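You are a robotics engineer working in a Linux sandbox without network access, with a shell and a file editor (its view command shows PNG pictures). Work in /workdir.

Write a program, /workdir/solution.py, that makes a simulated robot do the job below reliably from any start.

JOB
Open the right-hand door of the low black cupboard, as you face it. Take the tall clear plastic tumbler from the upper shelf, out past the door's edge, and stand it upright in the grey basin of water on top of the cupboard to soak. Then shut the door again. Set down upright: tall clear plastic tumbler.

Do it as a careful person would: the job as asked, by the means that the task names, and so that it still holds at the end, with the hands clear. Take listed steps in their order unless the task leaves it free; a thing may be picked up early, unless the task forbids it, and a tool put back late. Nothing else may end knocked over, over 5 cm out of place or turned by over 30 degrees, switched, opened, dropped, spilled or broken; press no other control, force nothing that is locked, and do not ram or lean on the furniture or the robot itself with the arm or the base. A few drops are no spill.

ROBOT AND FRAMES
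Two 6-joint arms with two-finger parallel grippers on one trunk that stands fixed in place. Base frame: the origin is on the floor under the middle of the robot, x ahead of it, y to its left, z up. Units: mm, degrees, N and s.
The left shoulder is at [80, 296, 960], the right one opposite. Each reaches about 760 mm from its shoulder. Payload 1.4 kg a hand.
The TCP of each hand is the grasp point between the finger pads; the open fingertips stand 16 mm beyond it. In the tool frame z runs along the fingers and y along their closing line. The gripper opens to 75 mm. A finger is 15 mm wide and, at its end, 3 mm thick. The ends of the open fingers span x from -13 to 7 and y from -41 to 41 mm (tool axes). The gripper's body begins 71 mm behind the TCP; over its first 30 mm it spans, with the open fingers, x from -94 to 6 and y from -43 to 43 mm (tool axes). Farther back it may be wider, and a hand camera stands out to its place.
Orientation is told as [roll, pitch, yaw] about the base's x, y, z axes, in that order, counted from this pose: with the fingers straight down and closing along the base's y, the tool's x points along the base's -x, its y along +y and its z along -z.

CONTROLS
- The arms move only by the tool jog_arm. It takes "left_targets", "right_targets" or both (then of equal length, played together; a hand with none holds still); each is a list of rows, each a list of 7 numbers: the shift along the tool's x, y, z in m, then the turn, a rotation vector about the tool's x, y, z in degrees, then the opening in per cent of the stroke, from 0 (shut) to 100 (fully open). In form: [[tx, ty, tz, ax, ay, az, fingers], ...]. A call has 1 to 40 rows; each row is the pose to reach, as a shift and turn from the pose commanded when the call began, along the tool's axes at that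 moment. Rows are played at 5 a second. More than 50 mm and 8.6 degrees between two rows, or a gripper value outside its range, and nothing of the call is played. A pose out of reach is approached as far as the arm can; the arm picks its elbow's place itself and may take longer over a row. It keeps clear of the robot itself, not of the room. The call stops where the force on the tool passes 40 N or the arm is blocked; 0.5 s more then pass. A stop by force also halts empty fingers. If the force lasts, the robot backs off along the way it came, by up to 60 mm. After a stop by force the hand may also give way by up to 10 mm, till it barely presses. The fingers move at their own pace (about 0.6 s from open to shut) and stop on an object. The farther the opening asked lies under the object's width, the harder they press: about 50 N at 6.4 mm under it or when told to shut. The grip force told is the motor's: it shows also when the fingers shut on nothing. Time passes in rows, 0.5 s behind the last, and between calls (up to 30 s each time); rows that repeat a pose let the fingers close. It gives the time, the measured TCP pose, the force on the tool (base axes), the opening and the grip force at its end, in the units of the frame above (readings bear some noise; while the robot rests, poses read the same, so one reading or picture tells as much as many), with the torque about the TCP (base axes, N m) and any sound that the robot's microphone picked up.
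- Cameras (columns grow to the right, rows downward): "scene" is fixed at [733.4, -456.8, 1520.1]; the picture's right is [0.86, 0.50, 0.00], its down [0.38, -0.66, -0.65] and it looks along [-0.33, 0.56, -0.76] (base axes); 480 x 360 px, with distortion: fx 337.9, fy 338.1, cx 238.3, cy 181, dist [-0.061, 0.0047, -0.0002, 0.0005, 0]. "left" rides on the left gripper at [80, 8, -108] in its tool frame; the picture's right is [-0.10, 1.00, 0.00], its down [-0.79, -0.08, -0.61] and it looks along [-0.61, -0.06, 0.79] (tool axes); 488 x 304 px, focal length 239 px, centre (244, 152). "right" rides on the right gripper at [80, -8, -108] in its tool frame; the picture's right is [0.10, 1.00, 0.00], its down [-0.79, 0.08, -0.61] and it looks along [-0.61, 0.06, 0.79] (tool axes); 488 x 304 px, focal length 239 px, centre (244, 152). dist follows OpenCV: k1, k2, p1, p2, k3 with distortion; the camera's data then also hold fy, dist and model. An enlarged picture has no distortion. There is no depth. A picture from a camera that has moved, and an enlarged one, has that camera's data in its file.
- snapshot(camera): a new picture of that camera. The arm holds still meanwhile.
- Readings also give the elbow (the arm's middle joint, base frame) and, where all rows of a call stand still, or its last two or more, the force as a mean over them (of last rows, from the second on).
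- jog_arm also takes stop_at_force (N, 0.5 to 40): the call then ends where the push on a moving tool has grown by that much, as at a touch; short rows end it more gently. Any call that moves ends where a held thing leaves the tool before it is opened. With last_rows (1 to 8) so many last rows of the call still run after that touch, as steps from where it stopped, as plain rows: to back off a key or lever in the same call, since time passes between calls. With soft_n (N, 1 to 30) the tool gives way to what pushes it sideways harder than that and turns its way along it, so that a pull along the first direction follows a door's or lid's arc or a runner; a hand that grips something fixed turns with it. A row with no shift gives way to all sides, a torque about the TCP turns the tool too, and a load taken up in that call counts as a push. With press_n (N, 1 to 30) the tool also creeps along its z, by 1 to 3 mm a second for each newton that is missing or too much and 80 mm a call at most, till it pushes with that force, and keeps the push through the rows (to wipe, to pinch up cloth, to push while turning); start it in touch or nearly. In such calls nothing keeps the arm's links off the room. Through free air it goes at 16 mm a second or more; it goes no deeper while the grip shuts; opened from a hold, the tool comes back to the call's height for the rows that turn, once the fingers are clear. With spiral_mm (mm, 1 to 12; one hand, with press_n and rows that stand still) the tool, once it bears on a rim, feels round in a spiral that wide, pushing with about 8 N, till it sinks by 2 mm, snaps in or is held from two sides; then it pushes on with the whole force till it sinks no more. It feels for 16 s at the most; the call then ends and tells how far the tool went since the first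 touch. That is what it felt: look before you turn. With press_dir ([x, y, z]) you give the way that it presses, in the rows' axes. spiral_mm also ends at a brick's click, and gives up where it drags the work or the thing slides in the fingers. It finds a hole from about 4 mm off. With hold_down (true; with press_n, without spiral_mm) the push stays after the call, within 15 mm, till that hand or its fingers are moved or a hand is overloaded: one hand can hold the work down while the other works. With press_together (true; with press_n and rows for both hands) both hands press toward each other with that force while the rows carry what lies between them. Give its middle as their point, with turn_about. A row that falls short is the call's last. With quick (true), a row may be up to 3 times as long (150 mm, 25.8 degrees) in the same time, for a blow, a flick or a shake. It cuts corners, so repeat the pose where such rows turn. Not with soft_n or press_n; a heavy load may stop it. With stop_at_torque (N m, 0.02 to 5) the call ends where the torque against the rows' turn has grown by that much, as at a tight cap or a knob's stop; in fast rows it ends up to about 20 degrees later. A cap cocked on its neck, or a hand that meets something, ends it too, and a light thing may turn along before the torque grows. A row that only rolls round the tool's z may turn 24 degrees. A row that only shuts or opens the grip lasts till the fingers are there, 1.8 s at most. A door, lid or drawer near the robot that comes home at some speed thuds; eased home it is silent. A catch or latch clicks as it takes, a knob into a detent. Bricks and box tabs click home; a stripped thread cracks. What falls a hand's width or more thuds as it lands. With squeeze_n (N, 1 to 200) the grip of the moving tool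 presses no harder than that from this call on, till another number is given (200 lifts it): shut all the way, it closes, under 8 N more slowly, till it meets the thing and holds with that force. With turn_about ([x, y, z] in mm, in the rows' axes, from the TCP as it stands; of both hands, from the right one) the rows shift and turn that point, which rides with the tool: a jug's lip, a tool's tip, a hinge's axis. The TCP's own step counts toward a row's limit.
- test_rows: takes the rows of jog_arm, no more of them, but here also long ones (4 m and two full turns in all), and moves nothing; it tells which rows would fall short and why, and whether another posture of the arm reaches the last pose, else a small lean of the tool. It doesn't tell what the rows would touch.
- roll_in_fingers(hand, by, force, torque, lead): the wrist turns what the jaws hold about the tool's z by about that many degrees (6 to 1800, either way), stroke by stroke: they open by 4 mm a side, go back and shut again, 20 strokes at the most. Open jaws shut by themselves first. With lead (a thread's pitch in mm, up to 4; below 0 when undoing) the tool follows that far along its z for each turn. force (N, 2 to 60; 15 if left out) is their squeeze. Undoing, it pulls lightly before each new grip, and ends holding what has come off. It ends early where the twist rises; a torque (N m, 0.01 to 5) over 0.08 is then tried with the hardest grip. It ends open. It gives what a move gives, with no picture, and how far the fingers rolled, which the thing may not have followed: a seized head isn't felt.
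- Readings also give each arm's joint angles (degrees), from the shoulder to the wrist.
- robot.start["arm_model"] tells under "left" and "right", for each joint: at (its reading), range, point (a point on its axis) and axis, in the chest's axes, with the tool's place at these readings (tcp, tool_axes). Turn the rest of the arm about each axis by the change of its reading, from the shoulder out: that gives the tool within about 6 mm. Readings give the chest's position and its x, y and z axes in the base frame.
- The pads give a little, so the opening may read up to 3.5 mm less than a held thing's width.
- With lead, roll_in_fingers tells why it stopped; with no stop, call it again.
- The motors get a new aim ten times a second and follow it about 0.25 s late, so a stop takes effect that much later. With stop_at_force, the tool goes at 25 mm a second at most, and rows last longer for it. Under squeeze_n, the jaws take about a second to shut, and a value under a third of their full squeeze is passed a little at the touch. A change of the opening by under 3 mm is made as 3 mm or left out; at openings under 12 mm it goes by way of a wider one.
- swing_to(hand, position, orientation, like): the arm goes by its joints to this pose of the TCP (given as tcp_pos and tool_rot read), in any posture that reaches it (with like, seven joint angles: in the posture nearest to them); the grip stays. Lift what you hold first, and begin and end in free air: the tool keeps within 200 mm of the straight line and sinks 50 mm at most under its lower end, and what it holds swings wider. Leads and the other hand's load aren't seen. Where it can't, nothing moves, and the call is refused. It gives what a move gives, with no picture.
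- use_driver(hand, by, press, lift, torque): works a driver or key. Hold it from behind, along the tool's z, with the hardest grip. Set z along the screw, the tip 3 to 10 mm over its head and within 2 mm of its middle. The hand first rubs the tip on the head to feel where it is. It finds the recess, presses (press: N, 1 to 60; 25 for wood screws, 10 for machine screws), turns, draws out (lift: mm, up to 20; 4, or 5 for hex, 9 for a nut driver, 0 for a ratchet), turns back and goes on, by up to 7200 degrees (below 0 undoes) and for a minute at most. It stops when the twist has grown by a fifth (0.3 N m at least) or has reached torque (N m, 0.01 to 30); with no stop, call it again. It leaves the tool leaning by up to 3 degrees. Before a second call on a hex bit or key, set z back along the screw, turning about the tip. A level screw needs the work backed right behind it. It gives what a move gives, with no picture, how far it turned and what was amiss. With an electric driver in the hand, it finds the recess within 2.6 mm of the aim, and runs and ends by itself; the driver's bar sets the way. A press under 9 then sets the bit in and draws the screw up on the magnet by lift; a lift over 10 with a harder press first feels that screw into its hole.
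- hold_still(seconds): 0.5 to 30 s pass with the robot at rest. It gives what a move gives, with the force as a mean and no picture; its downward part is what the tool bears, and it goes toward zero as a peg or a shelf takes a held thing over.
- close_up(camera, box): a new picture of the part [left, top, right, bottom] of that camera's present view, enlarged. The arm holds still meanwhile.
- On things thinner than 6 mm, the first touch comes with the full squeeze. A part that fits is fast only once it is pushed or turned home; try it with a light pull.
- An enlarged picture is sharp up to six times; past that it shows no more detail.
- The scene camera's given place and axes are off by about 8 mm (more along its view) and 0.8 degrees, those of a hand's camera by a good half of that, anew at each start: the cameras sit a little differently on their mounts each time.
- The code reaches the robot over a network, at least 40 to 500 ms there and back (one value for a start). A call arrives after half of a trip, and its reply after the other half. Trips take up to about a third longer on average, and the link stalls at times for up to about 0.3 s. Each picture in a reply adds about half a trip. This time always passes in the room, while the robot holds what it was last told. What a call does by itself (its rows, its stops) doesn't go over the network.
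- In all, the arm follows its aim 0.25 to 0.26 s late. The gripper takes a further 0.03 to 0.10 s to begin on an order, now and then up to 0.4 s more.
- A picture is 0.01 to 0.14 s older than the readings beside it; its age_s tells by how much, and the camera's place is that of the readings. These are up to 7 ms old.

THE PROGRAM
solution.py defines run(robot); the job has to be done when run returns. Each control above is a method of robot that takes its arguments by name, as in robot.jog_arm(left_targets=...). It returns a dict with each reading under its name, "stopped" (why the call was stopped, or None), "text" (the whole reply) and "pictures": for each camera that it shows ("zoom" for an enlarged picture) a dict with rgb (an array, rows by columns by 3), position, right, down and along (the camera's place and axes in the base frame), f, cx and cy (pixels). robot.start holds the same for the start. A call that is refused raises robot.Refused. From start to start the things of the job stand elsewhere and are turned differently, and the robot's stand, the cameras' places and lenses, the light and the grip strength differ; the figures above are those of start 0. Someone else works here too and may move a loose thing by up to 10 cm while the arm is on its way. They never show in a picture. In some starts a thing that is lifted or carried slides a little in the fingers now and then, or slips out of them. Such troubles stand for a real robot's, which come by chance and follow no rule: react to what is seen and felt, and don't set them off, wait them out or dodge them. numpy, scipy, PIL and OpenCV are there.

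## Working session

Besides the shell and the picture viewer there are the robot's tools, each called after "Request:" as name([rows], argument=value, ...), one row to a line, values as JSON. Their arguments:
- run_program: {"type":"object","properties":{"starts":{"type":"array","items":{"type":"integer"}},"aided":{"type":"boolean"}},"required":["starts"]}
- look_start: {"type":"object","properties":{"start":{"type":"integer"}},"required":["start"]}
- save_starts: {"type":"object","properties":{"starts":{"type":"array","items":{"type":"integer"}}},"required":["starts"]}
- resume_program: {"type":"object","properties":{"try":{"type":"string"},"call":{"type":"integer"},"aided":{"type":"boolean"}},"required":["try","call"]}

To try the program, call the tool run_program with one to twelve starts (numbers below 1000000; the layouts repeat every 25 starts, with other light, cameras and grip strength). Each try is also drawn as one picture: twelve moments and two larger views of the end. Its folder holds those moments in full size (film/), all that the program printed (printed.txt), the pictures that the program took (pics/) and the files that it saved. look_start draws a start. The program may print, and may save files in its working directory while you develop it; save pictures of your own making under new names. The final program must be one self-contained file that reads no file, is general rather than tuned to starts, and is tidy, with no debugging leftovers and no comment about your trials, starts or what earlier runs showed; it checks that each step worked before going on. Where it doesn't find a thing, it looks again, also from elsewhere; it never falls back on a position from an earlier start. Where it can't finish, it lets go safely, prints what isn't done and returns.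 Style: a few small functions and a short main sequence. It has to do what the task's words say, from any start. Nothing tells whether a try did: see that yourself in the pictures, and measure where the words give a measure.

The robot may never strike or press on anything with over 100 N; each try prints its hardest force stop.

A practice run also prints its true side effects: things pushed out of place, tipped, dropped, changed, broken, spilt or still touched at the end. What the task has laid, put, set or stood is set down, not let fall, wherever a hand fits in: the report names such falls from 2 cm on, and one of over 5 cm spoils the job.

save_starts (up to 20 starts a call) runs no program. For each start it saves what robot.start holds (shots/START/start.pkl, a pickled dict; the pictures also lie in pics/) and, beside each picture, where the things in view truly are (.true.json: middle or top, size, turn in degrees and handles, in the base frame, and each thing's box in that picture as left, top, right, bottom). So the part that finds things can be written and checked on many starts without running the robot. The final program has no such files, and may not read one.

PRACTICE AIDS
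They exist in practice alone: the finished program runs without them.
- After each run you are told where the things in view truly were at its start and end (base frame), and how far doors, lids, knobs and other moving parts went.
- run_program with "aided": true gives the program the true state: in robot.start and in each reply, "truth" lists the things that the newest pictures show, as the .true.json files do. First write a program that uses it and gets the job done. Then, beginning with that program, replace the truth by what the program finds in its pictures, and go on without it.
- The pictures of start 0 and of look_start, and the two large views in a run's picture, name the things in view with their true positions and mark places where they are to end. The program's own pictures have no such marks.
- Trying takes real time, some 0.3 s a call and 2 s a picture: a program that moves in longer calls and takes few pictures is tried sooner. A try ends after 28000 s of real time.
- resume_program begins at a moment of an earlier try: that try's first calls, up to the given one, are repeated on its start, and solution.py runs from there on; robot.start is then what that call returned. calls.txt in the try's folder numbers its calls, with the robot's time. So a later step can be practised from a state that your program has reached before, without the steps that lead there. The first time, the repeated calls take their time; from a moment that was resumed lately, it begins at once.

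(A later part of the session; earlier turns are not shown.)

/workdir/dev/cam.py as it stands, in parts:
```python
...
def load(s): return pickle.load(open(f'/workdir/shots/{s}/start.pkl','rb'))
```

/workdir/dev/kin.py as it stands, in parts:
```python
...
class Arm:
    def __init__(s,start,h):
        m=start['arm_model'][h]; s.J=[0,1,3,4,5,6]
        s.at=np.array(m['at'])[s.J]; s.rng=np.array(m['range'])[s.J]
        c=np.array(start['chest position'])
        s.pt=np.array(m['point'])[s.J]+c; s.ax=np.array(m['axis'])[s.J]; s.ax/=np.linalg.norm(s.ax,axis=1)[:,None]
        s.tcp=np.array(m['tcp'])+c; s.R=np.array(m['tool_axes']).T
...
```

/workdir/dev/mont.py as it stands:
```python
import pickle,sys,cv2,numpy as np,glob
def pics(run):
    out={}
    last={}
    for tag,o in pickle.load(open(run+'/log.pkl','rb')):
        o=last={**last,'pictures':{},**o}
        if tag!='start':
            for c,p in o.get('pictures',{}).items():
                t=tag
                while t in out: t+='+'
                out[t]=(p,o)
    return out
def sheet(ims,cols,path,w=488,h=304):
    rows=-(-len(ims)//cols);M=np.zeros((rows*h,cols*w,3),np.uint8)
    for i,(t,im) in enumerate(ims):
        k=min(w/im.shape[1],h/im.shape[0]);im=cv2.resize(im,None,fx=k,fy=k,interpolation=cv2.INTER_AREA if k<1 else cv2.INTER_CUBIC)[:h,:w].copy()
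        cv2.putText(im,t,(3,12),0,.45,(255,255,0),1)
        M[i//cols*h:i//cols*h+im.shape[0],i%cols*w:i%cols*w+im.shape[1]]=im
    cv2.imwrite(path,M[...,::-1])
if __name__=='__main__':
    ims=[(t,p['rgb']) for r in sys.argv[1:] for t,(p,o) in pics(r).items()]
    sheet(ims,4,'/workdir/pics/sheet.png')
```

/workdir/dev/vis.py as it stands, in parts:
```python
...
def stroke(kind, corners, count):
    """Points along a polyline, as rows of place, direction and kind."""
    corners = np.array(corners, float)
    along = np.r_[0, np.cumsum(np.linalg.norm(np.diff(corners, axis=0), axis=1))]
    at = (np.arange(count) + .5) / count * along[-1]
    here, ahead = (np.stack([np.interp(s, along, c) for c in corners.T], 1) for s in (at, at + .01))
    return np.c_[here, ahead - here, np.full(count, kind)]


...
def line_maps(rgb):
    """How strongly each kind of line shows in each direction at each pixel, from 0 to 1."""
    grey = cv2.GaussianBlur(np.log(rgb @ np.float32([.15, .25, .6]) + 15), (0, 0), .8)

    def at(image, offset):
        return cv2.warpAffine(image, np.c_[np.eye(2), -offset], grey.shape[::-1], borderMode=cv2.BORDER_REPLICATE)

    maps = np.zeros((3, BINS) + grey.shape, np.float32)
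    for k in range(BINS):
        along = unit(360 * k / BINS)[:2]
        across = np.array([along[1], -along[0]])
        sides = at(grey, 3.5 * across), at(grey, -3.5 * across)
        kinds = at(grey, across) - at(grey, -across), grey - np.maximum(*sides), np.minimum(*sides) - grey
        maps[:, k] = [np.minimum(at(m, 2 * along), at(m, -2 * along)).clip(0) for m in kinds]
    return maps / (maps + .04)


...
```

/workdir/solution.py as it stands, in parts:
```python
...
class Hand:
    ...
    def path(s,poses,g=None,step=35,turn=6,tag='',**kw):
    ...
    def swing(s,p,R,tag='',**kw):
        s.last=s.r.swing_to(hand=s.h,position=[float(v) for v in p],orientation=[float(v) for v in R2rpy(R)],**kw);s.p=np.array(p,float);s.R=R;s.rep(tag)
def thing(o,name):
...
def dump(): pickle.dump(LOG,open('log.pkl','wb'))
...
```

```bash
cd /workdir/dev; cat > main.py <<'E'
"""Open the cupboard's right door, stand the tumbler from its upper shelf in the basin on top, shut the door.

The right hand works the door and holds it meanwhile; the left hand carries the tumbler. Each thing is found
by fitting its outline to a picture of the hand's camera. Units are mm and degrees.
"""
import itertools

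import cv2
import numpy as np
from scipy.spatial.transform import Rotation as Rot

UP = np.array([0, 0, 1.])
FINGERS_DOWN = np.diag([-1., 1, -1])
RNG = np.random.default_rng(0)

# The cupboard in its own axes: x inwards and y to the left, from the floor under the right door's hinge.
HANDLE = np.array([-38, 352, 680.])
SHELF_Z, TOP_Z = 449, 800
PANELS = np.array([[[0, 399, 80], [18, 800, 800]],       # left door
                   [[-45, 438, 585], [0, 452, 757]],     # its handle
                   [[18, 0, 780], [420, 800, 800]],      # top
                   [[25, 0, 431], [420, 800, 449]],      # shelf
                   [[-400, -18, 0], [420, 18, 800]]])    # right side and open door
GRIP_Z = 113                                             # over the tumbler's foot
BASIN_FLOOR, BASIN_RIM = 4, 57


class Trouble(Exception):
    """A step could not be done."""


# ---------------------------------------------------------------- geometry

def unit(heading):
    return np.array([np.cos(np.radians(heading)), np.sin(np.radians(heading)), 0])


def bearing(vector):
    return np.degrees(np.arctan2(vector[1], vector[0]))


def turn(x=0, y=0, z=0):
    return Rot.from_rotvec([x, y, z], degrees=True).as_matrix()


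def aim(heading, pitch):
    """The tool's axes with the fingers along the heading, pitched down, and closing level."""
    return turn(z=heading) @ turn(y=pitch - 90) @ FINGERS_DOWN


class Cupboard:
    """Where the cupboard stands: the shut right door's handle, and the heading into its front."""

    def __init__(self, handle, yaw):
        self.handle, self.yaw = np.r_[handle[:2], HANDLE[2]], yaw

    def at(self, point, door_angle=0):
        hinge = self.handle - turn(z=self.yaw) @ HANDLE
        return hinge + turn(z=self.yaw + door_angle) @ point

    def local(self, points):
        return (points - self.handle) @ turn(z=self.yaw) + HANDLE

    def door_angle(self, handle):
        return bearing(turn(z=-bearing(HANDLE)) @ self.local(handle))

    def clearance(self, points, radii):
        points = self.local(points)
        outside = np.maximum(PANELS[:, :1] - points, points - PANELS[:, 1:])
        return (np.linalg.norm(outside.clip(0), axis=2) + outside.max(2).clip(None, 0) - radii).min()


# ---------------------------------------------------------------- seeing

EDGE, BRIGHT, DARK = range(3)      # a step that is bright on its left, a bright line, a dark line
BINS = 16


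def stroke(kind, corners, count):
    """Points along a polyline, as rows of place, direction and kind."""
    corners = np.array(corners, float)
    length = np.r_[0, np.cumsum(np.linalg.norm(np.diff(corners, axis=0), axis=1))]
    marks = (np.arange(count) + .5) / count * length[-1]
    here, ahead = (np.stack([np.interp(m, length, c) for c in corners.T], 1) for m in (marks, marks + .01))
    return np.c_[here, ahead - here, np.full(count, kind)]


def ring(kind, radius, z, count, arc=(0, 360)):
    return stroke(kind, [radius * unit(a) + z * UP for a in np.linspace(*arc, 200)], count)


def both_sides(kind, corners, count):
    """A stroke and its mirror image in y."""
    return np.vstack([stroke(kind, corners, count), stroke(kind, np.multiply(corners, [1, -1, 1])[::-1], count)])


BAR = np.vstack([both_sides(EDGE, [(0, 5, 757), (0, 5, 589)], 14),
                 stroke(EDGE, [(0, 3, 589), (0, -3, 589)], 4), stroke(EDGE, [(0, -3, 757), (0, 3, 757)], 4),
                 stroke(DARK, [(14, 0, 606), (34, 0, 606)], 3), stroke(DARK, [(14, 0, 733), (34, 0, 733)], 3)])
DOORS = np.vstack([BAR, BAR + [0, 94, 0, 0, 0, 0, 0], stroke(DARK, [(38, 46, 500), (38, 46, 790)], 14),
                   stroke(EDGE, [(38, 400, 796), (38, -340, 796)], 24)])
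TUMBLER = np.vstack([ring(BRIGHT, 27, 137.5, 32), ring(BRIGHT, 24.5, 5.5, 16), ring(BRIGHT, 22, 1, 10, (100, 260)),
                     both_sides(BRIGHT, [(-3, 26.5, 138), (-3, 25, 6)], 14),
                     both_sides(EDGE, [(-3, 28.8, 138), (-3, 26.6, 6)], 12)])
BASIN = np.vstack([ring(EDGE, 84, 56, 48), ring(BRIGHT, 79, 54, 32), ring(EDGE, 62, 0, 10, (110, 250)),
                   both_sides(EDGE, [(-15, 82.5, 50), (-10, 65.5, 5)], 6)])
FAR_RIM = ring(EDGE, 84, 56, 40, (-80, 80))
FINGERTIPS = np.vstack([both_sides(EDGE, [(7, 40, 12), (7, 43.5, -8), (7, 51.5, -30)], 16),
                        both_sides(EDGE, [(-38, 37.5, -30), (-22, 37.5, -8), (-6, 37.5, 15)], 16),
                        both_sides(EDGE, [(6, 37.5, 16), (6, 40, 16)], 3)])


def line_maps(rgb):
    """How strongly each kind of line shows in each direction at each pixel, from 0 to 1."""
    grey = cv2.GaussianBlur(np.log(rgb @ np.float32([.15, .25, .6]) + 15), (0, 0), .8)

    def at(image, offset):
        return cv2.warpAffine(image, np.c_[np.eye(2), -offset], grey.shape[::-1], borderMode=cv2.BORDER_REPLICATE)

    maps = np.zeros((3, BINS) + grey.shape, np.float32)
    for k in range(BINS):
        along, across = unit(360 * k / BINS)[:2], unit(360 * k / BINS - 90)[:2]
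        sides = at(grey, 3.5 * across), at(grey, -3.5 * across)
        kinds = at(grey, across) - at(grey, -across), grey - np.maximum(*sides), np.minimum(*sides) - grey
        maps[:, k] = [np.minimum(at(m, 2 * along), at(m, -2 * along)).clip(0) for m in kinds]
    return maps / (maps + .04)


def widen(maps, pixels):
    box = np.ones((2 * pixels + 1,) * 2)
    return np.array([[cv2.blur(cv2.dilate(m, box), (pixels + 1,) * 2) for m in kind] for kind in maps])


def project(view, model, poses, facing):
    """Column, row and direction in the picture of each of the model's points, for each pose.

    A pose is x, y, z and yaw of the thing, then the tool's true tilt about x and y against its reading.
    A round thing is modelled as seen from -x, and is turned to face the camera.
    """
    yaw = bearing((poses[:, :3] - view["eye"]).T) if facing else poses[:, 3]
    to_camera = view["axes"] @ Rot.from_rotvec(-poses[:, 4:] @ np.eye(3)[:2], degrees=True).as_matrix()
    axes = (to_camera @ Rot.from_rotvec(np.outer(yaw, UP), degrees=True).as_matrix()).astype(np.float32)
    origin = to_camera @ (poses[:, :3] - view["tcp"])[..., None] + (view["axes"] @ (view["tcp"] - view["eye"]))[:, None]
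    x, y, z = (axes @ np.float32(model[:, :3].T) + np.float32(origin)).swapaxes(0, 1)
    dx, dy, dz = (axes @ np.float32(model[:, 3:6].T)).swapaxes(0, 1)
    z = z.clip(1)
    return view["cx"] + view["f"] * x / z, view["cy"] + view["f"] * y / z, np.arctan2(dy * z - y * dz, dx * z - x * dz)


def evidence(view, maps, model, poses, facing):
    """What the picture shows at each of the model's points; NaN outside the picture."""
    column, row, direction = project(view, model, poses, facing)
    column, row, k = (np.rint(v).astype(int) for v in (column, row, direction * BINS / (2 * np.pi)))
    inside = (column >= 0) & (column < maps.shape[3]) & (row >= 0) & (row < maps.shape[2])
    return np.where(inside, maps[model[:, 6].astype(int), k % BINS, row * inside, column * inside], np.nan)


def fit(view, model, guess, spread, facing=True):
    """The best pose within the spread (along the guess's own axes), and how well it fits, from 0 to 1."""
    scale = np.diag(np.array(spread, float))
    scale[:3, :3] = scale[:3, :3] @ turn(z=guess[3]).T

    def score(offsets):
        shown = np.nan_to_num(evidence(view, maps, model, guess + offsets @ scale, facing), nan=.2)
        return shown.mean(1) - .02 * (offsets ** 2).sum(1) - (np.abs(offsets).max(1) > 1.1)

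    sharp = line_maps(view["rgb"])
    crowd = RNG.uniform(-1, 1, (30000, 6))
    for pixels, size, rounds in ((6, 600, 15), (2, 300, 25), (0, 120, 80)):     # evolve, from coarse to fine
        maps = widen(sharp, pixels)
        crowd = crowd[np.argsort(-score(crowd))[:size]]
        scores = score(crowd)
        for _ in range(rounds):
            good = crowd[np.argsort(-scores)[RNG.integers(size // 5, size=size)]]
            one, other = crowd[RNG.integers(size, size=(2, size))]
            trial = crowd + (good - crowd) * RNG.random((size, 1)) + (one - other) * RNG.uniform(0, .8, (size, 1))
            new = score(trial)
            crowd[new > scores], scores = trial[new > scores], np.maximum(new, scores)
    pose = guess + crowd[scores.argmax()] @ scale
    shown = evidence(view, sharp, model, pose[None], facing)
    return pose, np.nansum(shown) / max(np.isfinite(shown).sum(), len(model) / 2)


def turned(view, rot):
    """The same picture, as if all had been turned about the TCP."""
    return {**view, "eye": view["tcp"] + rot @ (view["eye"] - view["tcp"]), "axes": view["axes"] @ rot.T}


# ---------------------------------------------------------------- moving

class Hand:
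    """One arm: its readings (pos, rot, width), the pose last commanded (goal) and its camera."""

    def __init__(self, robot, side):
        self.robot, self.side = robot, side
        self.shoulder = np.add(robot.start["chest position"], [*robot.start["arm_model"][side]["point"][0][:2], 0])
        self.opening, self.mount_error = 100, np.zeros(3)
        self.read(robot.start)
        self.goal = self.pos, self.rot

    def read(self, reply):
        self.pos = np.array(reply[f"{self.side}_tcp_pos"], float)
        self.rot = Rot.from_euler("xyz", reply[f"{self.side}_tool_rot"], degrees=True).as_matrix() @ FINGERS_DOWN
        self.width = reply[f"{self.side}_gripper_width"]
        self.text = reply.get("text", "")
        if reply.get("stopped") or "out of reach" in self.text:
            self.goal = self.pos, self.rot
        if reply.get("stopped"):
            raise Trouble(f"the {self.side} hand was stopped: {reply['stopped']}")

    def swing(self, pos, rot):
        angles = Rot.from_matrix(rot @ FINGERS_DOWN).as_euler("xyz", degrees=True)
        reply = self.robot.swing_to(hand=self.side, position=np.float64(pos).tolist(), orientation=angles.tolist())
        self.goal = np.float64(pos), rot
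        self.read(reply)

    def move(self, *poses, step=30, **options):
        """Go through the poses in straight lines."""
        way = []
        for (start, before), (end, after) in zip((self.goal,) + poses, poses):
            twist = Rot.from_matrix(before.T @ after).as_rotvec(degrees=True)
            count = int(max(np.linalg.norm(end - start) / step, np.linalg.norm(twist) / 5)) + 1
            way += [(start + (end - start) * f, before @ turn(*twist * f)) for f in np.arange(1, count + 1) / count]
        for first in range(0, len(way), 40):
            (origin, axes), part = self.goal, way[first:first + 40]
            rows = [[*(pos - origin) @ axes / 1000, *Rot.from_matrix(axes.T @ rot).as_rotvec(degrees=True), self.opening]
                    for pos, rot in part]
            reply = self.robot.jog_arm(**{f"{self.side}_targets": np.array(rows).tolist()}, **options)
            self.goal = part[-1]
            self.read(reply)

    def reach(self, pos, rot, **options):
        """Go to a pose, allowing for how far the soft joints now lag behind their command."""
        self.move((pos + (self.goal[0] - self.pos).clip(-20, 20), rot), **options)

    def shift(self, vector, **options):
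        self.move((self.goal[0] + vector, self.goal[1]), **options)

    def grip(self, opening, **options):
        self.opening = opening
        self.move(self.goal, **options)

    def look(self):
        picture = self.robot.snapshot(camera=self.side)["pictures"][self.side]
        return {**picture, "tcp": self.pos, "eye": picture["position"] + self.rot @ self.mount_error,
                "axes": np.array([picture["right"], picture["down"], picture["along"]])}

    def calibrate(self):
        """Learn how the camera sits on its mount from where it sees the open fingertips."""
        pose, quality = fit(turned(self.look(), self.rot.T), FINGERTIPS, [*self.pos, 0, 0, 0], [12, 12, 12, 1, 1, 1], False)
        if quality > .5:
            self.mount_error = self.mount_error + self.pos - pose[:3]

    def posture(self, pos, rot):
        """The degrees left to the nearest joint limit at this pose, and the places of elbow, forearm's end and wrist."""
        wrist = pos + rot @ [-44, 0, -166]
        out, side = (unit(bearing(wrist - self.shoulder) + a) for a in (0, 90))
        root = self.shoulder + 20 * out
        link = np.arctan2(rot[:, 2] @ out, rot[2, 2]) % (2 * np.pi)
        fore = wrist - 74 * (np.sin(link) * out + np.cos(link) * UP)
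        span = np.linalg.norm(fore - root)
        bend = np.arccos(np.clip((span ** 2 - 264 ** 2 - 252 ** 2) / (2 * 264 * 252), -1, 1))
        upper = np.arctan2((fore - root) @ out, (fore - root)[2]) - np.arctan2(252 * np.sin(bend), 264 + 252 * np.cos(bend))
        joints = np.degrees([upper, bend + .24, link - upper - bend - .24, np.arcsin(rot[:, 2] @ side),
                             np.arctan2(-rot[:, 0] @ side, rot[:, 1] @ side)])
        room = min(*[118, 175, 88, 88, 118] - np.abs(joints), (516 - span) / 2)
        return room, root + 264 * (np.sin(upper) * out + np.cos(upper) * UP), fore, wrist

    def pose(self, pos, heading, pitch):
        """The pose at this place and pitch that is nearest to the heading and leaves the joints some room."""
        def merit(h):
            return min(self.posture(pos, aim(h, pitch))[0], 8) - .02 * abs(h - heading)
        return pos, aim(max(heading + np.arange(-90, 46, 3), key=merit), pitch)

    def body(self, pos, rot):
        """Points and radii that stand for the forearm, wrist, camera and open fingers."""
        _, elbow, fore, wrist = self.posture(pos, rot)
        fingers = [np.linspace([0, 40 * s, 16], [x, 61 * s, -62], 14) for s in (1, -1) for x in (7, -25, -60, -90)]
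        points = np.vstack([np.linspace(elbow, fore, 8), fore, wrist,
                            pos + np.vstack([[88, 8, -120], [-44, 0, -120], *fingers]) @ rot.T])
        return points, np.pad([30] * 8 + [42, 38, 18, 45], (0, len(points) - 12))


# ---------------------------------------------------------------- the door

def find_cupboard(hand):
    for pos, heading in (((330, -70, 920), 65), ((300, -130, 960), 50), ((280, -200, 960), 20), ((280, -200, 960), -20)):
        hand.swing(pos, aim(heading, 47))
        ahead = pos + 330 * unit(heading)
        pose, quality = fit(hand.look(), DOORS, [*ahead[:2], 0, bearing(ahead), 0, 0], [220, 250, 15, 40, 8, 8], False)
        if quality > .42:
            return Cupboard(pose, pose[3])
    raise Trouble("the cupboard's doors were not seen")


def door_grip(hand, cupboard, angle):
    """Place, heading and pitch of the hand on the handle. The bar turns in the fingers as the door swings."""
    pos = cupboard.at(HANDLE, angle)
    heading = bearing(pos - hand.shoulder) + np.interp(angle, [0, 30, 60, 90], [4, 36, 56, 72])
    return pos, heading, np.interp(angle, [0, 40, 90], [20, 27, 35])


def grip_handle(hand, cupboard):
    """Close in on the handle, looking on the way, and take it; the cupboard's place is refined."""
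    for _ in range(3):
        for back, rise, aside, dip in ((150, 60, 8, 15), (80, 10, 0, 6)):
            pos, heading, pitch = door_grip(hand, cupboard, 0)
            hand.reach(pos - back * unit(heading + aside) + rise * UP, aim(heading + aside, pitch + dip))
            pose, quality = fit(hand.look(), DOORS, [*pos[:2], 0, cupboard.yaw, 0, 0], [45, 45, 20, 8, 9, 9], False)
            if quality > .35:
                cupboard.handle[:2], cupboard.yaw = pose[:2], (cupboard.yaw + pose[3]) / 2
        if quality > .35:
            pos, heading, pitch = door_grip(hand, cupboard, 0)
            hand.opening = 60
            hand.reach(pos - 35 * unit(heading), aim(heading, pitch))
            hand.reach(pos, aim(heading, pitch), step=12)
            hand.grip(0, squeeze_n=30)
            if 7 < hand.width < 18:
                cupboard.handle = hand.pos
                return
            hand.grip(60)
            hand.shift(-70 * unit(heading))
            hand.grip(100)
    raise Trouble("the handle could not be gripped")


def swing_door(hand, cupboard, angles):
    grips = (door_grip(hand, cupboard, angle) for angle in angles)
    hand.move(*((pos, aim(heading, pitch)) for pos, heading, pitch in grips))
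    if hand.width < 6:
        raise Trouble("the handle slipped from the fingers")


def open_door(hand, cupboard):
    """Pull the door round in stages; the way that the handle really takes tells where the hinge is."""
    grip_handle(hand, cupboard)
    seen_yaw, track = cupboard.yaw, []

    def misfit(yaw):
        hinge = Cupboard(cupboard.handle, yaw).at([0, 0, 0])
        radii = np.linalg.norm((track - hinge)[:, :2], axis=1)
        return ((radii - np.hypot(*HANDLE[:2])) ** 2).sum() / 3 ** 2 + (yaw - seen_yaw) ** 2 / 2 ** 2

    swing_door(hand, cupboard, range(1, 7))
    for start in range(6, 90, 12):
        swing_door(hand, cupboard, range(start + 3, start + 13, 3))
        track.append(hand.pos)
        cupboard.yaw = min(seen_yaw + np.arange(-10, 10, .1), key=misfit)
    if cupboard.door_angle(hand.pos) < 80:
        raise Trouble("the door did not open far enough")


def shut_door(hand, cupboard):
    swing_door(hand, cupboard, np.arange(cupboard.door_angle(hand.pos), 5, -3))
    for beyond in (1, 2, 3):
        swing_door(hand, cupboard, np.arange(min(cupboard.door_angle(hand.pos), 5), -beyond - .5, -.7))
        shut = "click" in hand.text or cupboard.door_angle(hand.pos) < .3
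        if shut:
            break
    let_go_of_handle(hand)
    if not shut:
        raise Trouble("the door did not come home")


def let_go_of_handle(hand):
    back = -unit(bearing(hand.rot[:, 2]))
    hand.move((hand.pos, hand.goal[1]))
    hand.grip(60)
    hand.shift(90 * back + 15 * UP, step=15)


# ---------------------------------------------------------------- the tumbler

def in_front(hand, cupboard, z, pitch, left=230, heading=0):
    """A pose in the free air before the open door's gap."""
    return hand.pose(cupboard.at([-130, left, z]), cupboard.yaw + heading, pitch)


def find_basin(hand, cupboard):
    """Look over the cupboard's top. The basin is kept to the left in the picture, clear of what the hand holds."""
    for left, heading in ((200, -50), (120, -50), (230, -20), (230, -70)):
        hand.move(hand.pose(cupboard.at([-60, left, 980]), cupboard.yaw + heading, 50))
        pose, quality = fit(hand.look(), BASIN, [*cupboard.at([210, 250, TOP_Z]), cupboard.yaw, 0, 0], [170, 220, 15, 0, 7, 7])
        if quality > .45:
            return pose
    raise Trouble("the basin was not seen")


def find_tumbler(hand, cupboard):
    """Look into the cupboard from one place after another; gives the best sighting."""
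    sightings = []
    for left, heading in ((230, 0), (280, -30), (200, 20)):
        hand.move(in_front(hand, cupboard, 610, 42, left, heading))
        if not sightings:
            hand.calibrate()
        middle = cupboard.at([140, 220, SHELF_Z])
        sightings.append(fit(hand.look(), TUMBLER, [*middle, cupboard.yaw, 0, 0], [115, 170, 15, 0, 7, 7]))
        if sightings[-1][1] > .35:
            break
    pose, quality = max(sightings, key=lambda sighting: sighting[1])
    if quality < .2:
        raise Trouble("no tumbler was seen standing on the shelf")
    return pose


def plan_grip(hand, cupboard, tumbler, basin):
    """Heading, pitch and sidestep that keep clearest of the cupboard and the joints' limits, and also reach the basin."""
    over_basin = basin[:3] + (BASIN_RIM + GRIP_Z + 20) * UP - 15 * unit(bearing(basin[:3] - hand.shoulder))
    spare = {pitch: hand.posture(*hand.pose(over_basin, bearing(over_basin - hand.shoulder), pitch))[0] for pitch in (12, 16, 20, 24)}

    def merit(choice):
        heading, pitch, sidestep = choice
        margins = [20, 20 + 4 * spare[pitch]]
        for back in (4, 45):
            pos = tumbler[:3] + GRIP_Z * UP + turn(z=heading) @ [-back, -sidestep, 0]
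            margins += [2 * hand.posture(pos, aim(heading, pitch))[0], cupboard.clearance(*hand.body(pos, aim(heading, pitch)))]
        return min(margins) - .03 * abs(heading - cupboard.yaw) - .1 * abs(pitch - 20) - .4 * sidestep

    best = max(itertools.product(cupboard.yaw + np.arange(-75, 52, 3), spare, (0, 5)), key=merit)
    if merit(best) < -12:
        raise Trouble("the tumbler is out of reach")
    return best


def close_in(hand, tumbler, heading, pitch, sidestep, way_out):
    """Step the open fingers round the tumbler, looking after each step. False if it is no longer where it was."""
    for back, rise, dip in ((125, 15, 12), (75, 0, 0), (45, 0, 0), (25, 0, 0), (4, 0, 0)):
        pos, rot = hand.pose(tumbler[:3] + (GRIP_Z + rise) * UP + turn(z=heading) @ [-back, -sidestep, 0], heading, pitch + dip)
        if back <= 45:
            rot = aim(heading, pitch)
        if back >= 75:
            level = turn(*-tumbler[4:])
        way_out.insert(0, hand.goal)
        hand.reach(pos, level @ rot, step=30 if back > 45 else 10)
        tumbler, quality = fit(hand.look(), TUMBLER, tumbler, [30, 30, 15, 0, 5, 5] if back > 75 else [15, 15, 12, 0, 3, 3])
        if quality < .3:
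            return False
    return True


def holds_tumbler(hand):
    return 45 < hand.width < 62


def take_tumbler(hand, cupboard, basin):
    """Fetch the tumbler out in front of the cupboard; gives the pitch at which the hand holds it upright."""
    for _ in range(5):
        tumbler = find_tumbler(hand, cupboard)
        heading, pitch, sidestep = plan_grip(hand, cupboard, tumbler, basin)
        way_out = []
        try:
            if close_in(hand, tumbler, heading, pitch, sidestep, way_out):
                hand.grip(0, squeeze_n=20)
                if holds_tumbler(hand):
                    hand.shift(28 * UP, step=10)
                    way_out = [(np.r_[pos[:2], max(pos[2], hand.goal[0][2])], rot) for pos, rot in way_out]
                    hand.move(*way_out[:-1], step=15)
                    if holds_tumbler(hand):
                        return pitch
        except Trouble:
            pass
        hand.grip(100)
        hand.move(*way_out, step=15)
    raise Trouble("the tumbler could not be gripped")


def held_tumbler(hand, heading, pitch):
    """From a picture: the tool's axes that hold the tumbler upright at this heading, and the way from its foot to the TCP."""
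    rot = aim(heading, pitch)
    guess = [*hand.pos - GRIP_Z * UP, heading, 0, 0]
    pose, quality = fit(turned(hand.look(), rot @ hand.rot.T), TUMBLER, guess, [20, 8, 30, 0, 15, 15])
    if quality < .2:
        return rot, GRIP_Z * UP
    return turn(*pose[4:]) @ rot, hand.pos - pose[:3]


def lower_until_it_stands(hand, stand, rot):
    """Lower the hand to about that place, until it no longer follows its command. True if that is at the right height."""
    for height in (45, 18):
        hand.reach(stand + height * UP, rot, step=10)
        if hand.pos[2] > stand[2] + height + 18:
            return False
    heights = [hand.pos[2]]
    while len(heights) < 3 or heights[-3] - heights[-1] > 4:
        if hand.pos[2] < stand[2] - 25:
            return False
        hand.shift(-5 * UP)
        heights.append(hand.pos[2])
    return hand.pos[2] < stand[2] + 25


def stand_in_basin(hand, cupboard, basin, pitch):
    hand.move(*(in_front(hand, cupboard, z, pitch) for z in (620, 750, 880, 1000)))
    for _ in range(3):
        basin = find_basin(hand, cupboard)
        floor = basin[:3] + BASIN_FLOOR * UP
        over = floor + (BASIN_RIM + GRIP_Z + 25) * UP
        heading = bearing(hand.pose(over, cupboard.yaw, pitch)[1][:, 2])
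        rot, stem = held_tumbler(hand, heading, pitch)
        level = turn(*-basin[4:])
        before = floor + stem + (BASIN_RIM + 30) * UP - 150 * unit(cupboard.yaw)
        hand.move(hand.pose(before, heading, pitch))
        hand.reach(floor + stem + (BASIN_RIM + 25) * UP - 15 * unit(heading), level @ rot)
        rot, stem = held_tumbler(hand, heading, pitch)
        if lower_until_it_stands(hand, floor + stem, level @ rot):
            pose, quality = fit(hand.look(), FAR_RIM, [*hand.pos - stem - BASIN_FLOOR * UP, heading, *basin[4:]], [40, 40, 8, 0, 3, 3])
            if quality > .25:
                hand.shift(5 * UP)
                hand.grip(100)
                hand.shift(-70 * unit(heading) + 10 * UP, step=12)
                hand.move(hand.pose(before + 10 * UP, heading, pitch + 15))
                return basin
        hand.shift(110 * UP, step=15)
    raise Trouble("the tumbler could not be set into the basin")


def check_standing(hand, cupboard, basin):
    hand.move(hand.pose(basin[:3] + 190 * UP - 200 * unit(cupboard.yaw - 15), cupboard.yaw - 15, 48))
    view = hand.look()
    basin, _ = fit(view, BASIN, basin, [30, 30, 15, 0, 5, 5])
    _, quality = fit(view, TUMBLER, basin + [0, 0, BASIN_FLOOR, 0, 0, 0], [38, 38, 8, 0, 3, 3])
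    if quality < .2:
        raise Trouble("the tumbler was not seen standing in the basin")


def run(robot):
    left, right = Hand(robot, "left"), Hand(robot, "right")
    park = np.array([330, 250, 1120.]), aim(10, 58)
    left.swing(*park)
    cupboard = find_cupboard(right)
    open_door(right, cupboard)
    try:
        basin = find_basin(left, cupboard)
        left.move(*(in_front(left, cupboard, z, 42) for z in (980, 860, 740)))
        pitch = take_tumbler(left, cupboard, basin)
        basin = stand_in_basin(left, cupboard, basin, pitch)
        check_standing(left, cupboard, basin)
    except Trouble as why:
        print("Not done:", why)
    left.move(park)
    shut_door(right, cupboard)
E
cat > wrap.py <<'E'


# ======== development logging
import pickle, sys, traceback
_LOG=[];_run=run;_fit=fit
def _note(*a): print(*a,file=open('notes.txt','a'))
def _who():
    f=sys._getframe(2);n=[]
    while f and f.f_code.co_name!='run':
        if f.f_code.co_name not in('move','reach','shift','grip','look','swing','swing_door','call'): n.append(f.f_code.co_name)
        f=f.f_back
    return n[0] if n else 'run'
_HANDS={};_init=Hand.__init__;_read=Hand.read
def _i(self,robot,side): _HANDS[side]=self;self.goal=None;_init(self,robot,side)
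def _r(self,o):
    h=self.side;p=np.array(o[h+'_tcp_pos']);R=Rot.from_euler('xyz',o[h+'_tool_rot'],degrees=True).as_matrix()@FINGERS_DOWN
    if self.goal is not None:
        _note('%3d %-14s t%.0f'%(_N[0],_who()[:14],o['time']),h[0],p.round(0),'hd %.0f pt %.0f'%(bearing(R[:,2]),-np.degrees(np.arcsin(R[2,2]))),'err',(p-self.goal[0]).round(0),'%.0f'%np.degrees(Rot.from_matrix(R@self.goal[1].T).magnitude()),'F',np.round(o[h+'_ft_force']),'w',o[h+'_gripper_width'],
          'STOP '+str(o['stopped']) if o['stopped'] else '',[l for l in o['text'].split('\n') if 'heard' in l or 'out of reach' in l] or '')
    _read(self,o)
Hand.__init__=_i;Hand.read=_r;_N=[0]
def fit(view,model,guess,spread,facing=True):
    pose,q=_fit(view,model,guess,spread,facing)
    name=[k for k in('DOORS','BAR','TUMBLER','BASIN','FAR_RIM','FINGERTIPS','MOUTH','LYING') if globals().get(k) is model]
    _note('    fit',_who(),name,'q %.2f'%q,pose.round(1),'-guess',(pose-guess).round(0)[:3])
    _LOG.append(('fit',dict(who=_who(),name=name[0] if name else '',view=view,model=model,guess=np.array(guess,float),spread=spread,facing=facing,pose=pose,q=q,n=_N[0],truth=_T[0])))
    return pose,q
_T=[None];_plan=plan_grip
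def plan_grip(hand,cupboard,tumbler,basin):
    r=_plan(hand,cupboard,tumbler,basin);_note('    plan',np.round(r,1),'local',cupboard.local(tumbler[:3]).round(),'hinge',cupboard.at([0,0,0]).round(),'yaw %.1f'%cupboard.yaw);return r
class _Proxy:
    def __init__(s,r): s.r=r;s.start=r.start;s.Refused=r.Refused
    def __getattr__(s,k):
        def call(**kw):
            _N[0]+=1;o=getattr(s.r,k)(**kw)
            if 'truth' in o and o.get('pictures'): _T[0]=o['truth']
            _LOG.append((k,{a:b for a,b in o.items() if a!='pictures'}));return o
        return call
def run(robot):
    np.set_printoptions(suppress=True,linewidth=250)
    try: _run(_Proxy(robot))
    except Exception: print(traceback.format_exc()[-600:])
    finally: pickle.dump(_LOG,open('log.pkl','wb'))
E
cat > mk.sh <<'E'
cd /workdir/dev; cat main.py wrap.py > ../solution.py; python -m pyflakes main.py 2>/dev/null; python -c "import sys;sys.path.insert(0,'/workdir');import solution"
E
cat > fits.py <<'E'
import sys,pickle,glob,cv2,numpy as np
from main import project
from mont import sheet
def fits(run): return [o for k,o in pickle.load(open(run+'/log.pkl','rb')) if k=='fit']
def draw(f,k=1):
    v=f['view'];im=cv2.resize((255*(v['rgb']/255.)**.8).astype(np.uint8),None,fx=2,fy=2,interpolation=cv2.INTER_CUBIC)
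    c,r,a=project(v,f['model'],f['pose'][None],f['facing'])
    for x,y,m in zip(c[0],r[0],f['model']):
        if abs(x)<2000 and abs(y)<2000: cv2.circle(im,(int((x+.5)*2),int((y+.5)*2)),2,[(0,255,0),(255,0,0),(0,200,255)][int(m[6])],-1)
    return im
if __name__=='__main__':
    sel=[a for a in sys.argv[1:] if not a[0].isdigit()];ims=[]
    for pat in [a for a in sys.argv[1:] if a[0].isdigit()]:
      for r in sorted(glob.glob('/workdir/runs/'+pat)):
        for f in fits(r):
            if not sel or f['who'] in sel: ims.append(('%s #%d %s %s %.2f'%(r.split('start')[-1],f['n'],f['who'],f['name'],f['q']),draw(f)))
    sheet(ims[:28],4,'/workdir/pics/sheet.png')
E
sh mk.sh
```

```text
(no output)
```

Request:
run_program(starts=[9], aided=true)

```text
start 9: the program ran to its end; ended at 105 s after 60 calls; force stops 0; side effects: spilled 300 ml or g; water basin was pushed out of place; tall glass is still touched; something was spilt; picture: runs/013_start9/film.png
truly, at the start (base frame, mm): right black cupboard door middle [569.0, 118.0, 441.0], turned to 0.0 degrees (shut 0.0, open 108.0); water basin top [780.0, 234.0, 804.0], turned 21.0 degrees; carton front flap middle [468.0, 395.0, 998.0], turned to -0.0 degrees (shut 0.0, open 200.0); carton right flap middle [537.0, 363.0, 994.0], turned to -0.0 degrees (shut 0.0, open 200.0); carton left flap middle [467.0, 472.0, 994.0], turned to -0.0 degrees (shut 0.0, open 200.0); spares carton middle [502.0, 417.0, 896.0], turned -57.0 degrees; carton back flap middle [536.0, 439.0, 998.0], turned to -0.0 degrees (shut 0.0, open 200.0)
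truly, at the end (base frame, mm): right black cupboard door middle [569.0, 118.0, 441.0], turned to 0.0 degrees (shut 0.0, open 108.0); tall tumbler middle [309.0, 244.0, 1071.0], turned -71.0 degrees; water basin top [428.0, 123.0, 4.0], turned -102.0 degrees; carton front flap middle [468.0, 395.0, 998.0], turned to -0.0 degrees (shut 0.0, open 200.0); carton right flap middle [537.0, 363.0, 994.0], turned to -0.0 degrees (shut 0.0, open 200.0); carton left flap middle [467.0, 472.0, 994.0], turned to -0.0 degrees (shut 0.0, open 200.0); carton back flap middle [536.0, 439.0, 998.0], turned to -0.0 degrees (shut 0.0, open 200.0); spares carton middle [502.0, 417.0, 896.0], turned -57.0 degrees; left black cupboard door middle [287.0, 400.0, 441.0], turned to -0.0 degrees (shut 0.0, open 108.0)
truly, parts that move: right black cupboard door turns from 0 (shut) to 108 (open) degrees: 0 at the start, 0 to 87.5 on the way, 0 at the end; carton front flap turns from 0 (shut) to 200 (open) degrees: -0 at the start, -0 to -0 on the way, -0 at the end; carton right flap turns from 0 (shut) to 200 (open) degrees: -0 at the start, -0 to -0 on the way, -0 at the end; carton left flap turns from 0 (shut) to 200 (open) degrees: -0 at the start, -0 to -0 on the way, -0 at the end; carton back flap turns from 0 (shut) to 200 (open) degrees: -0 at the start, -0 to -0 on the way, -0 at the end; left black cupboard door turns from 0 (shut) to 108 (open) degrees: 0 at the start, 0 to 0 on the way, -0 at the end
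Not done: the basin was not seen
```

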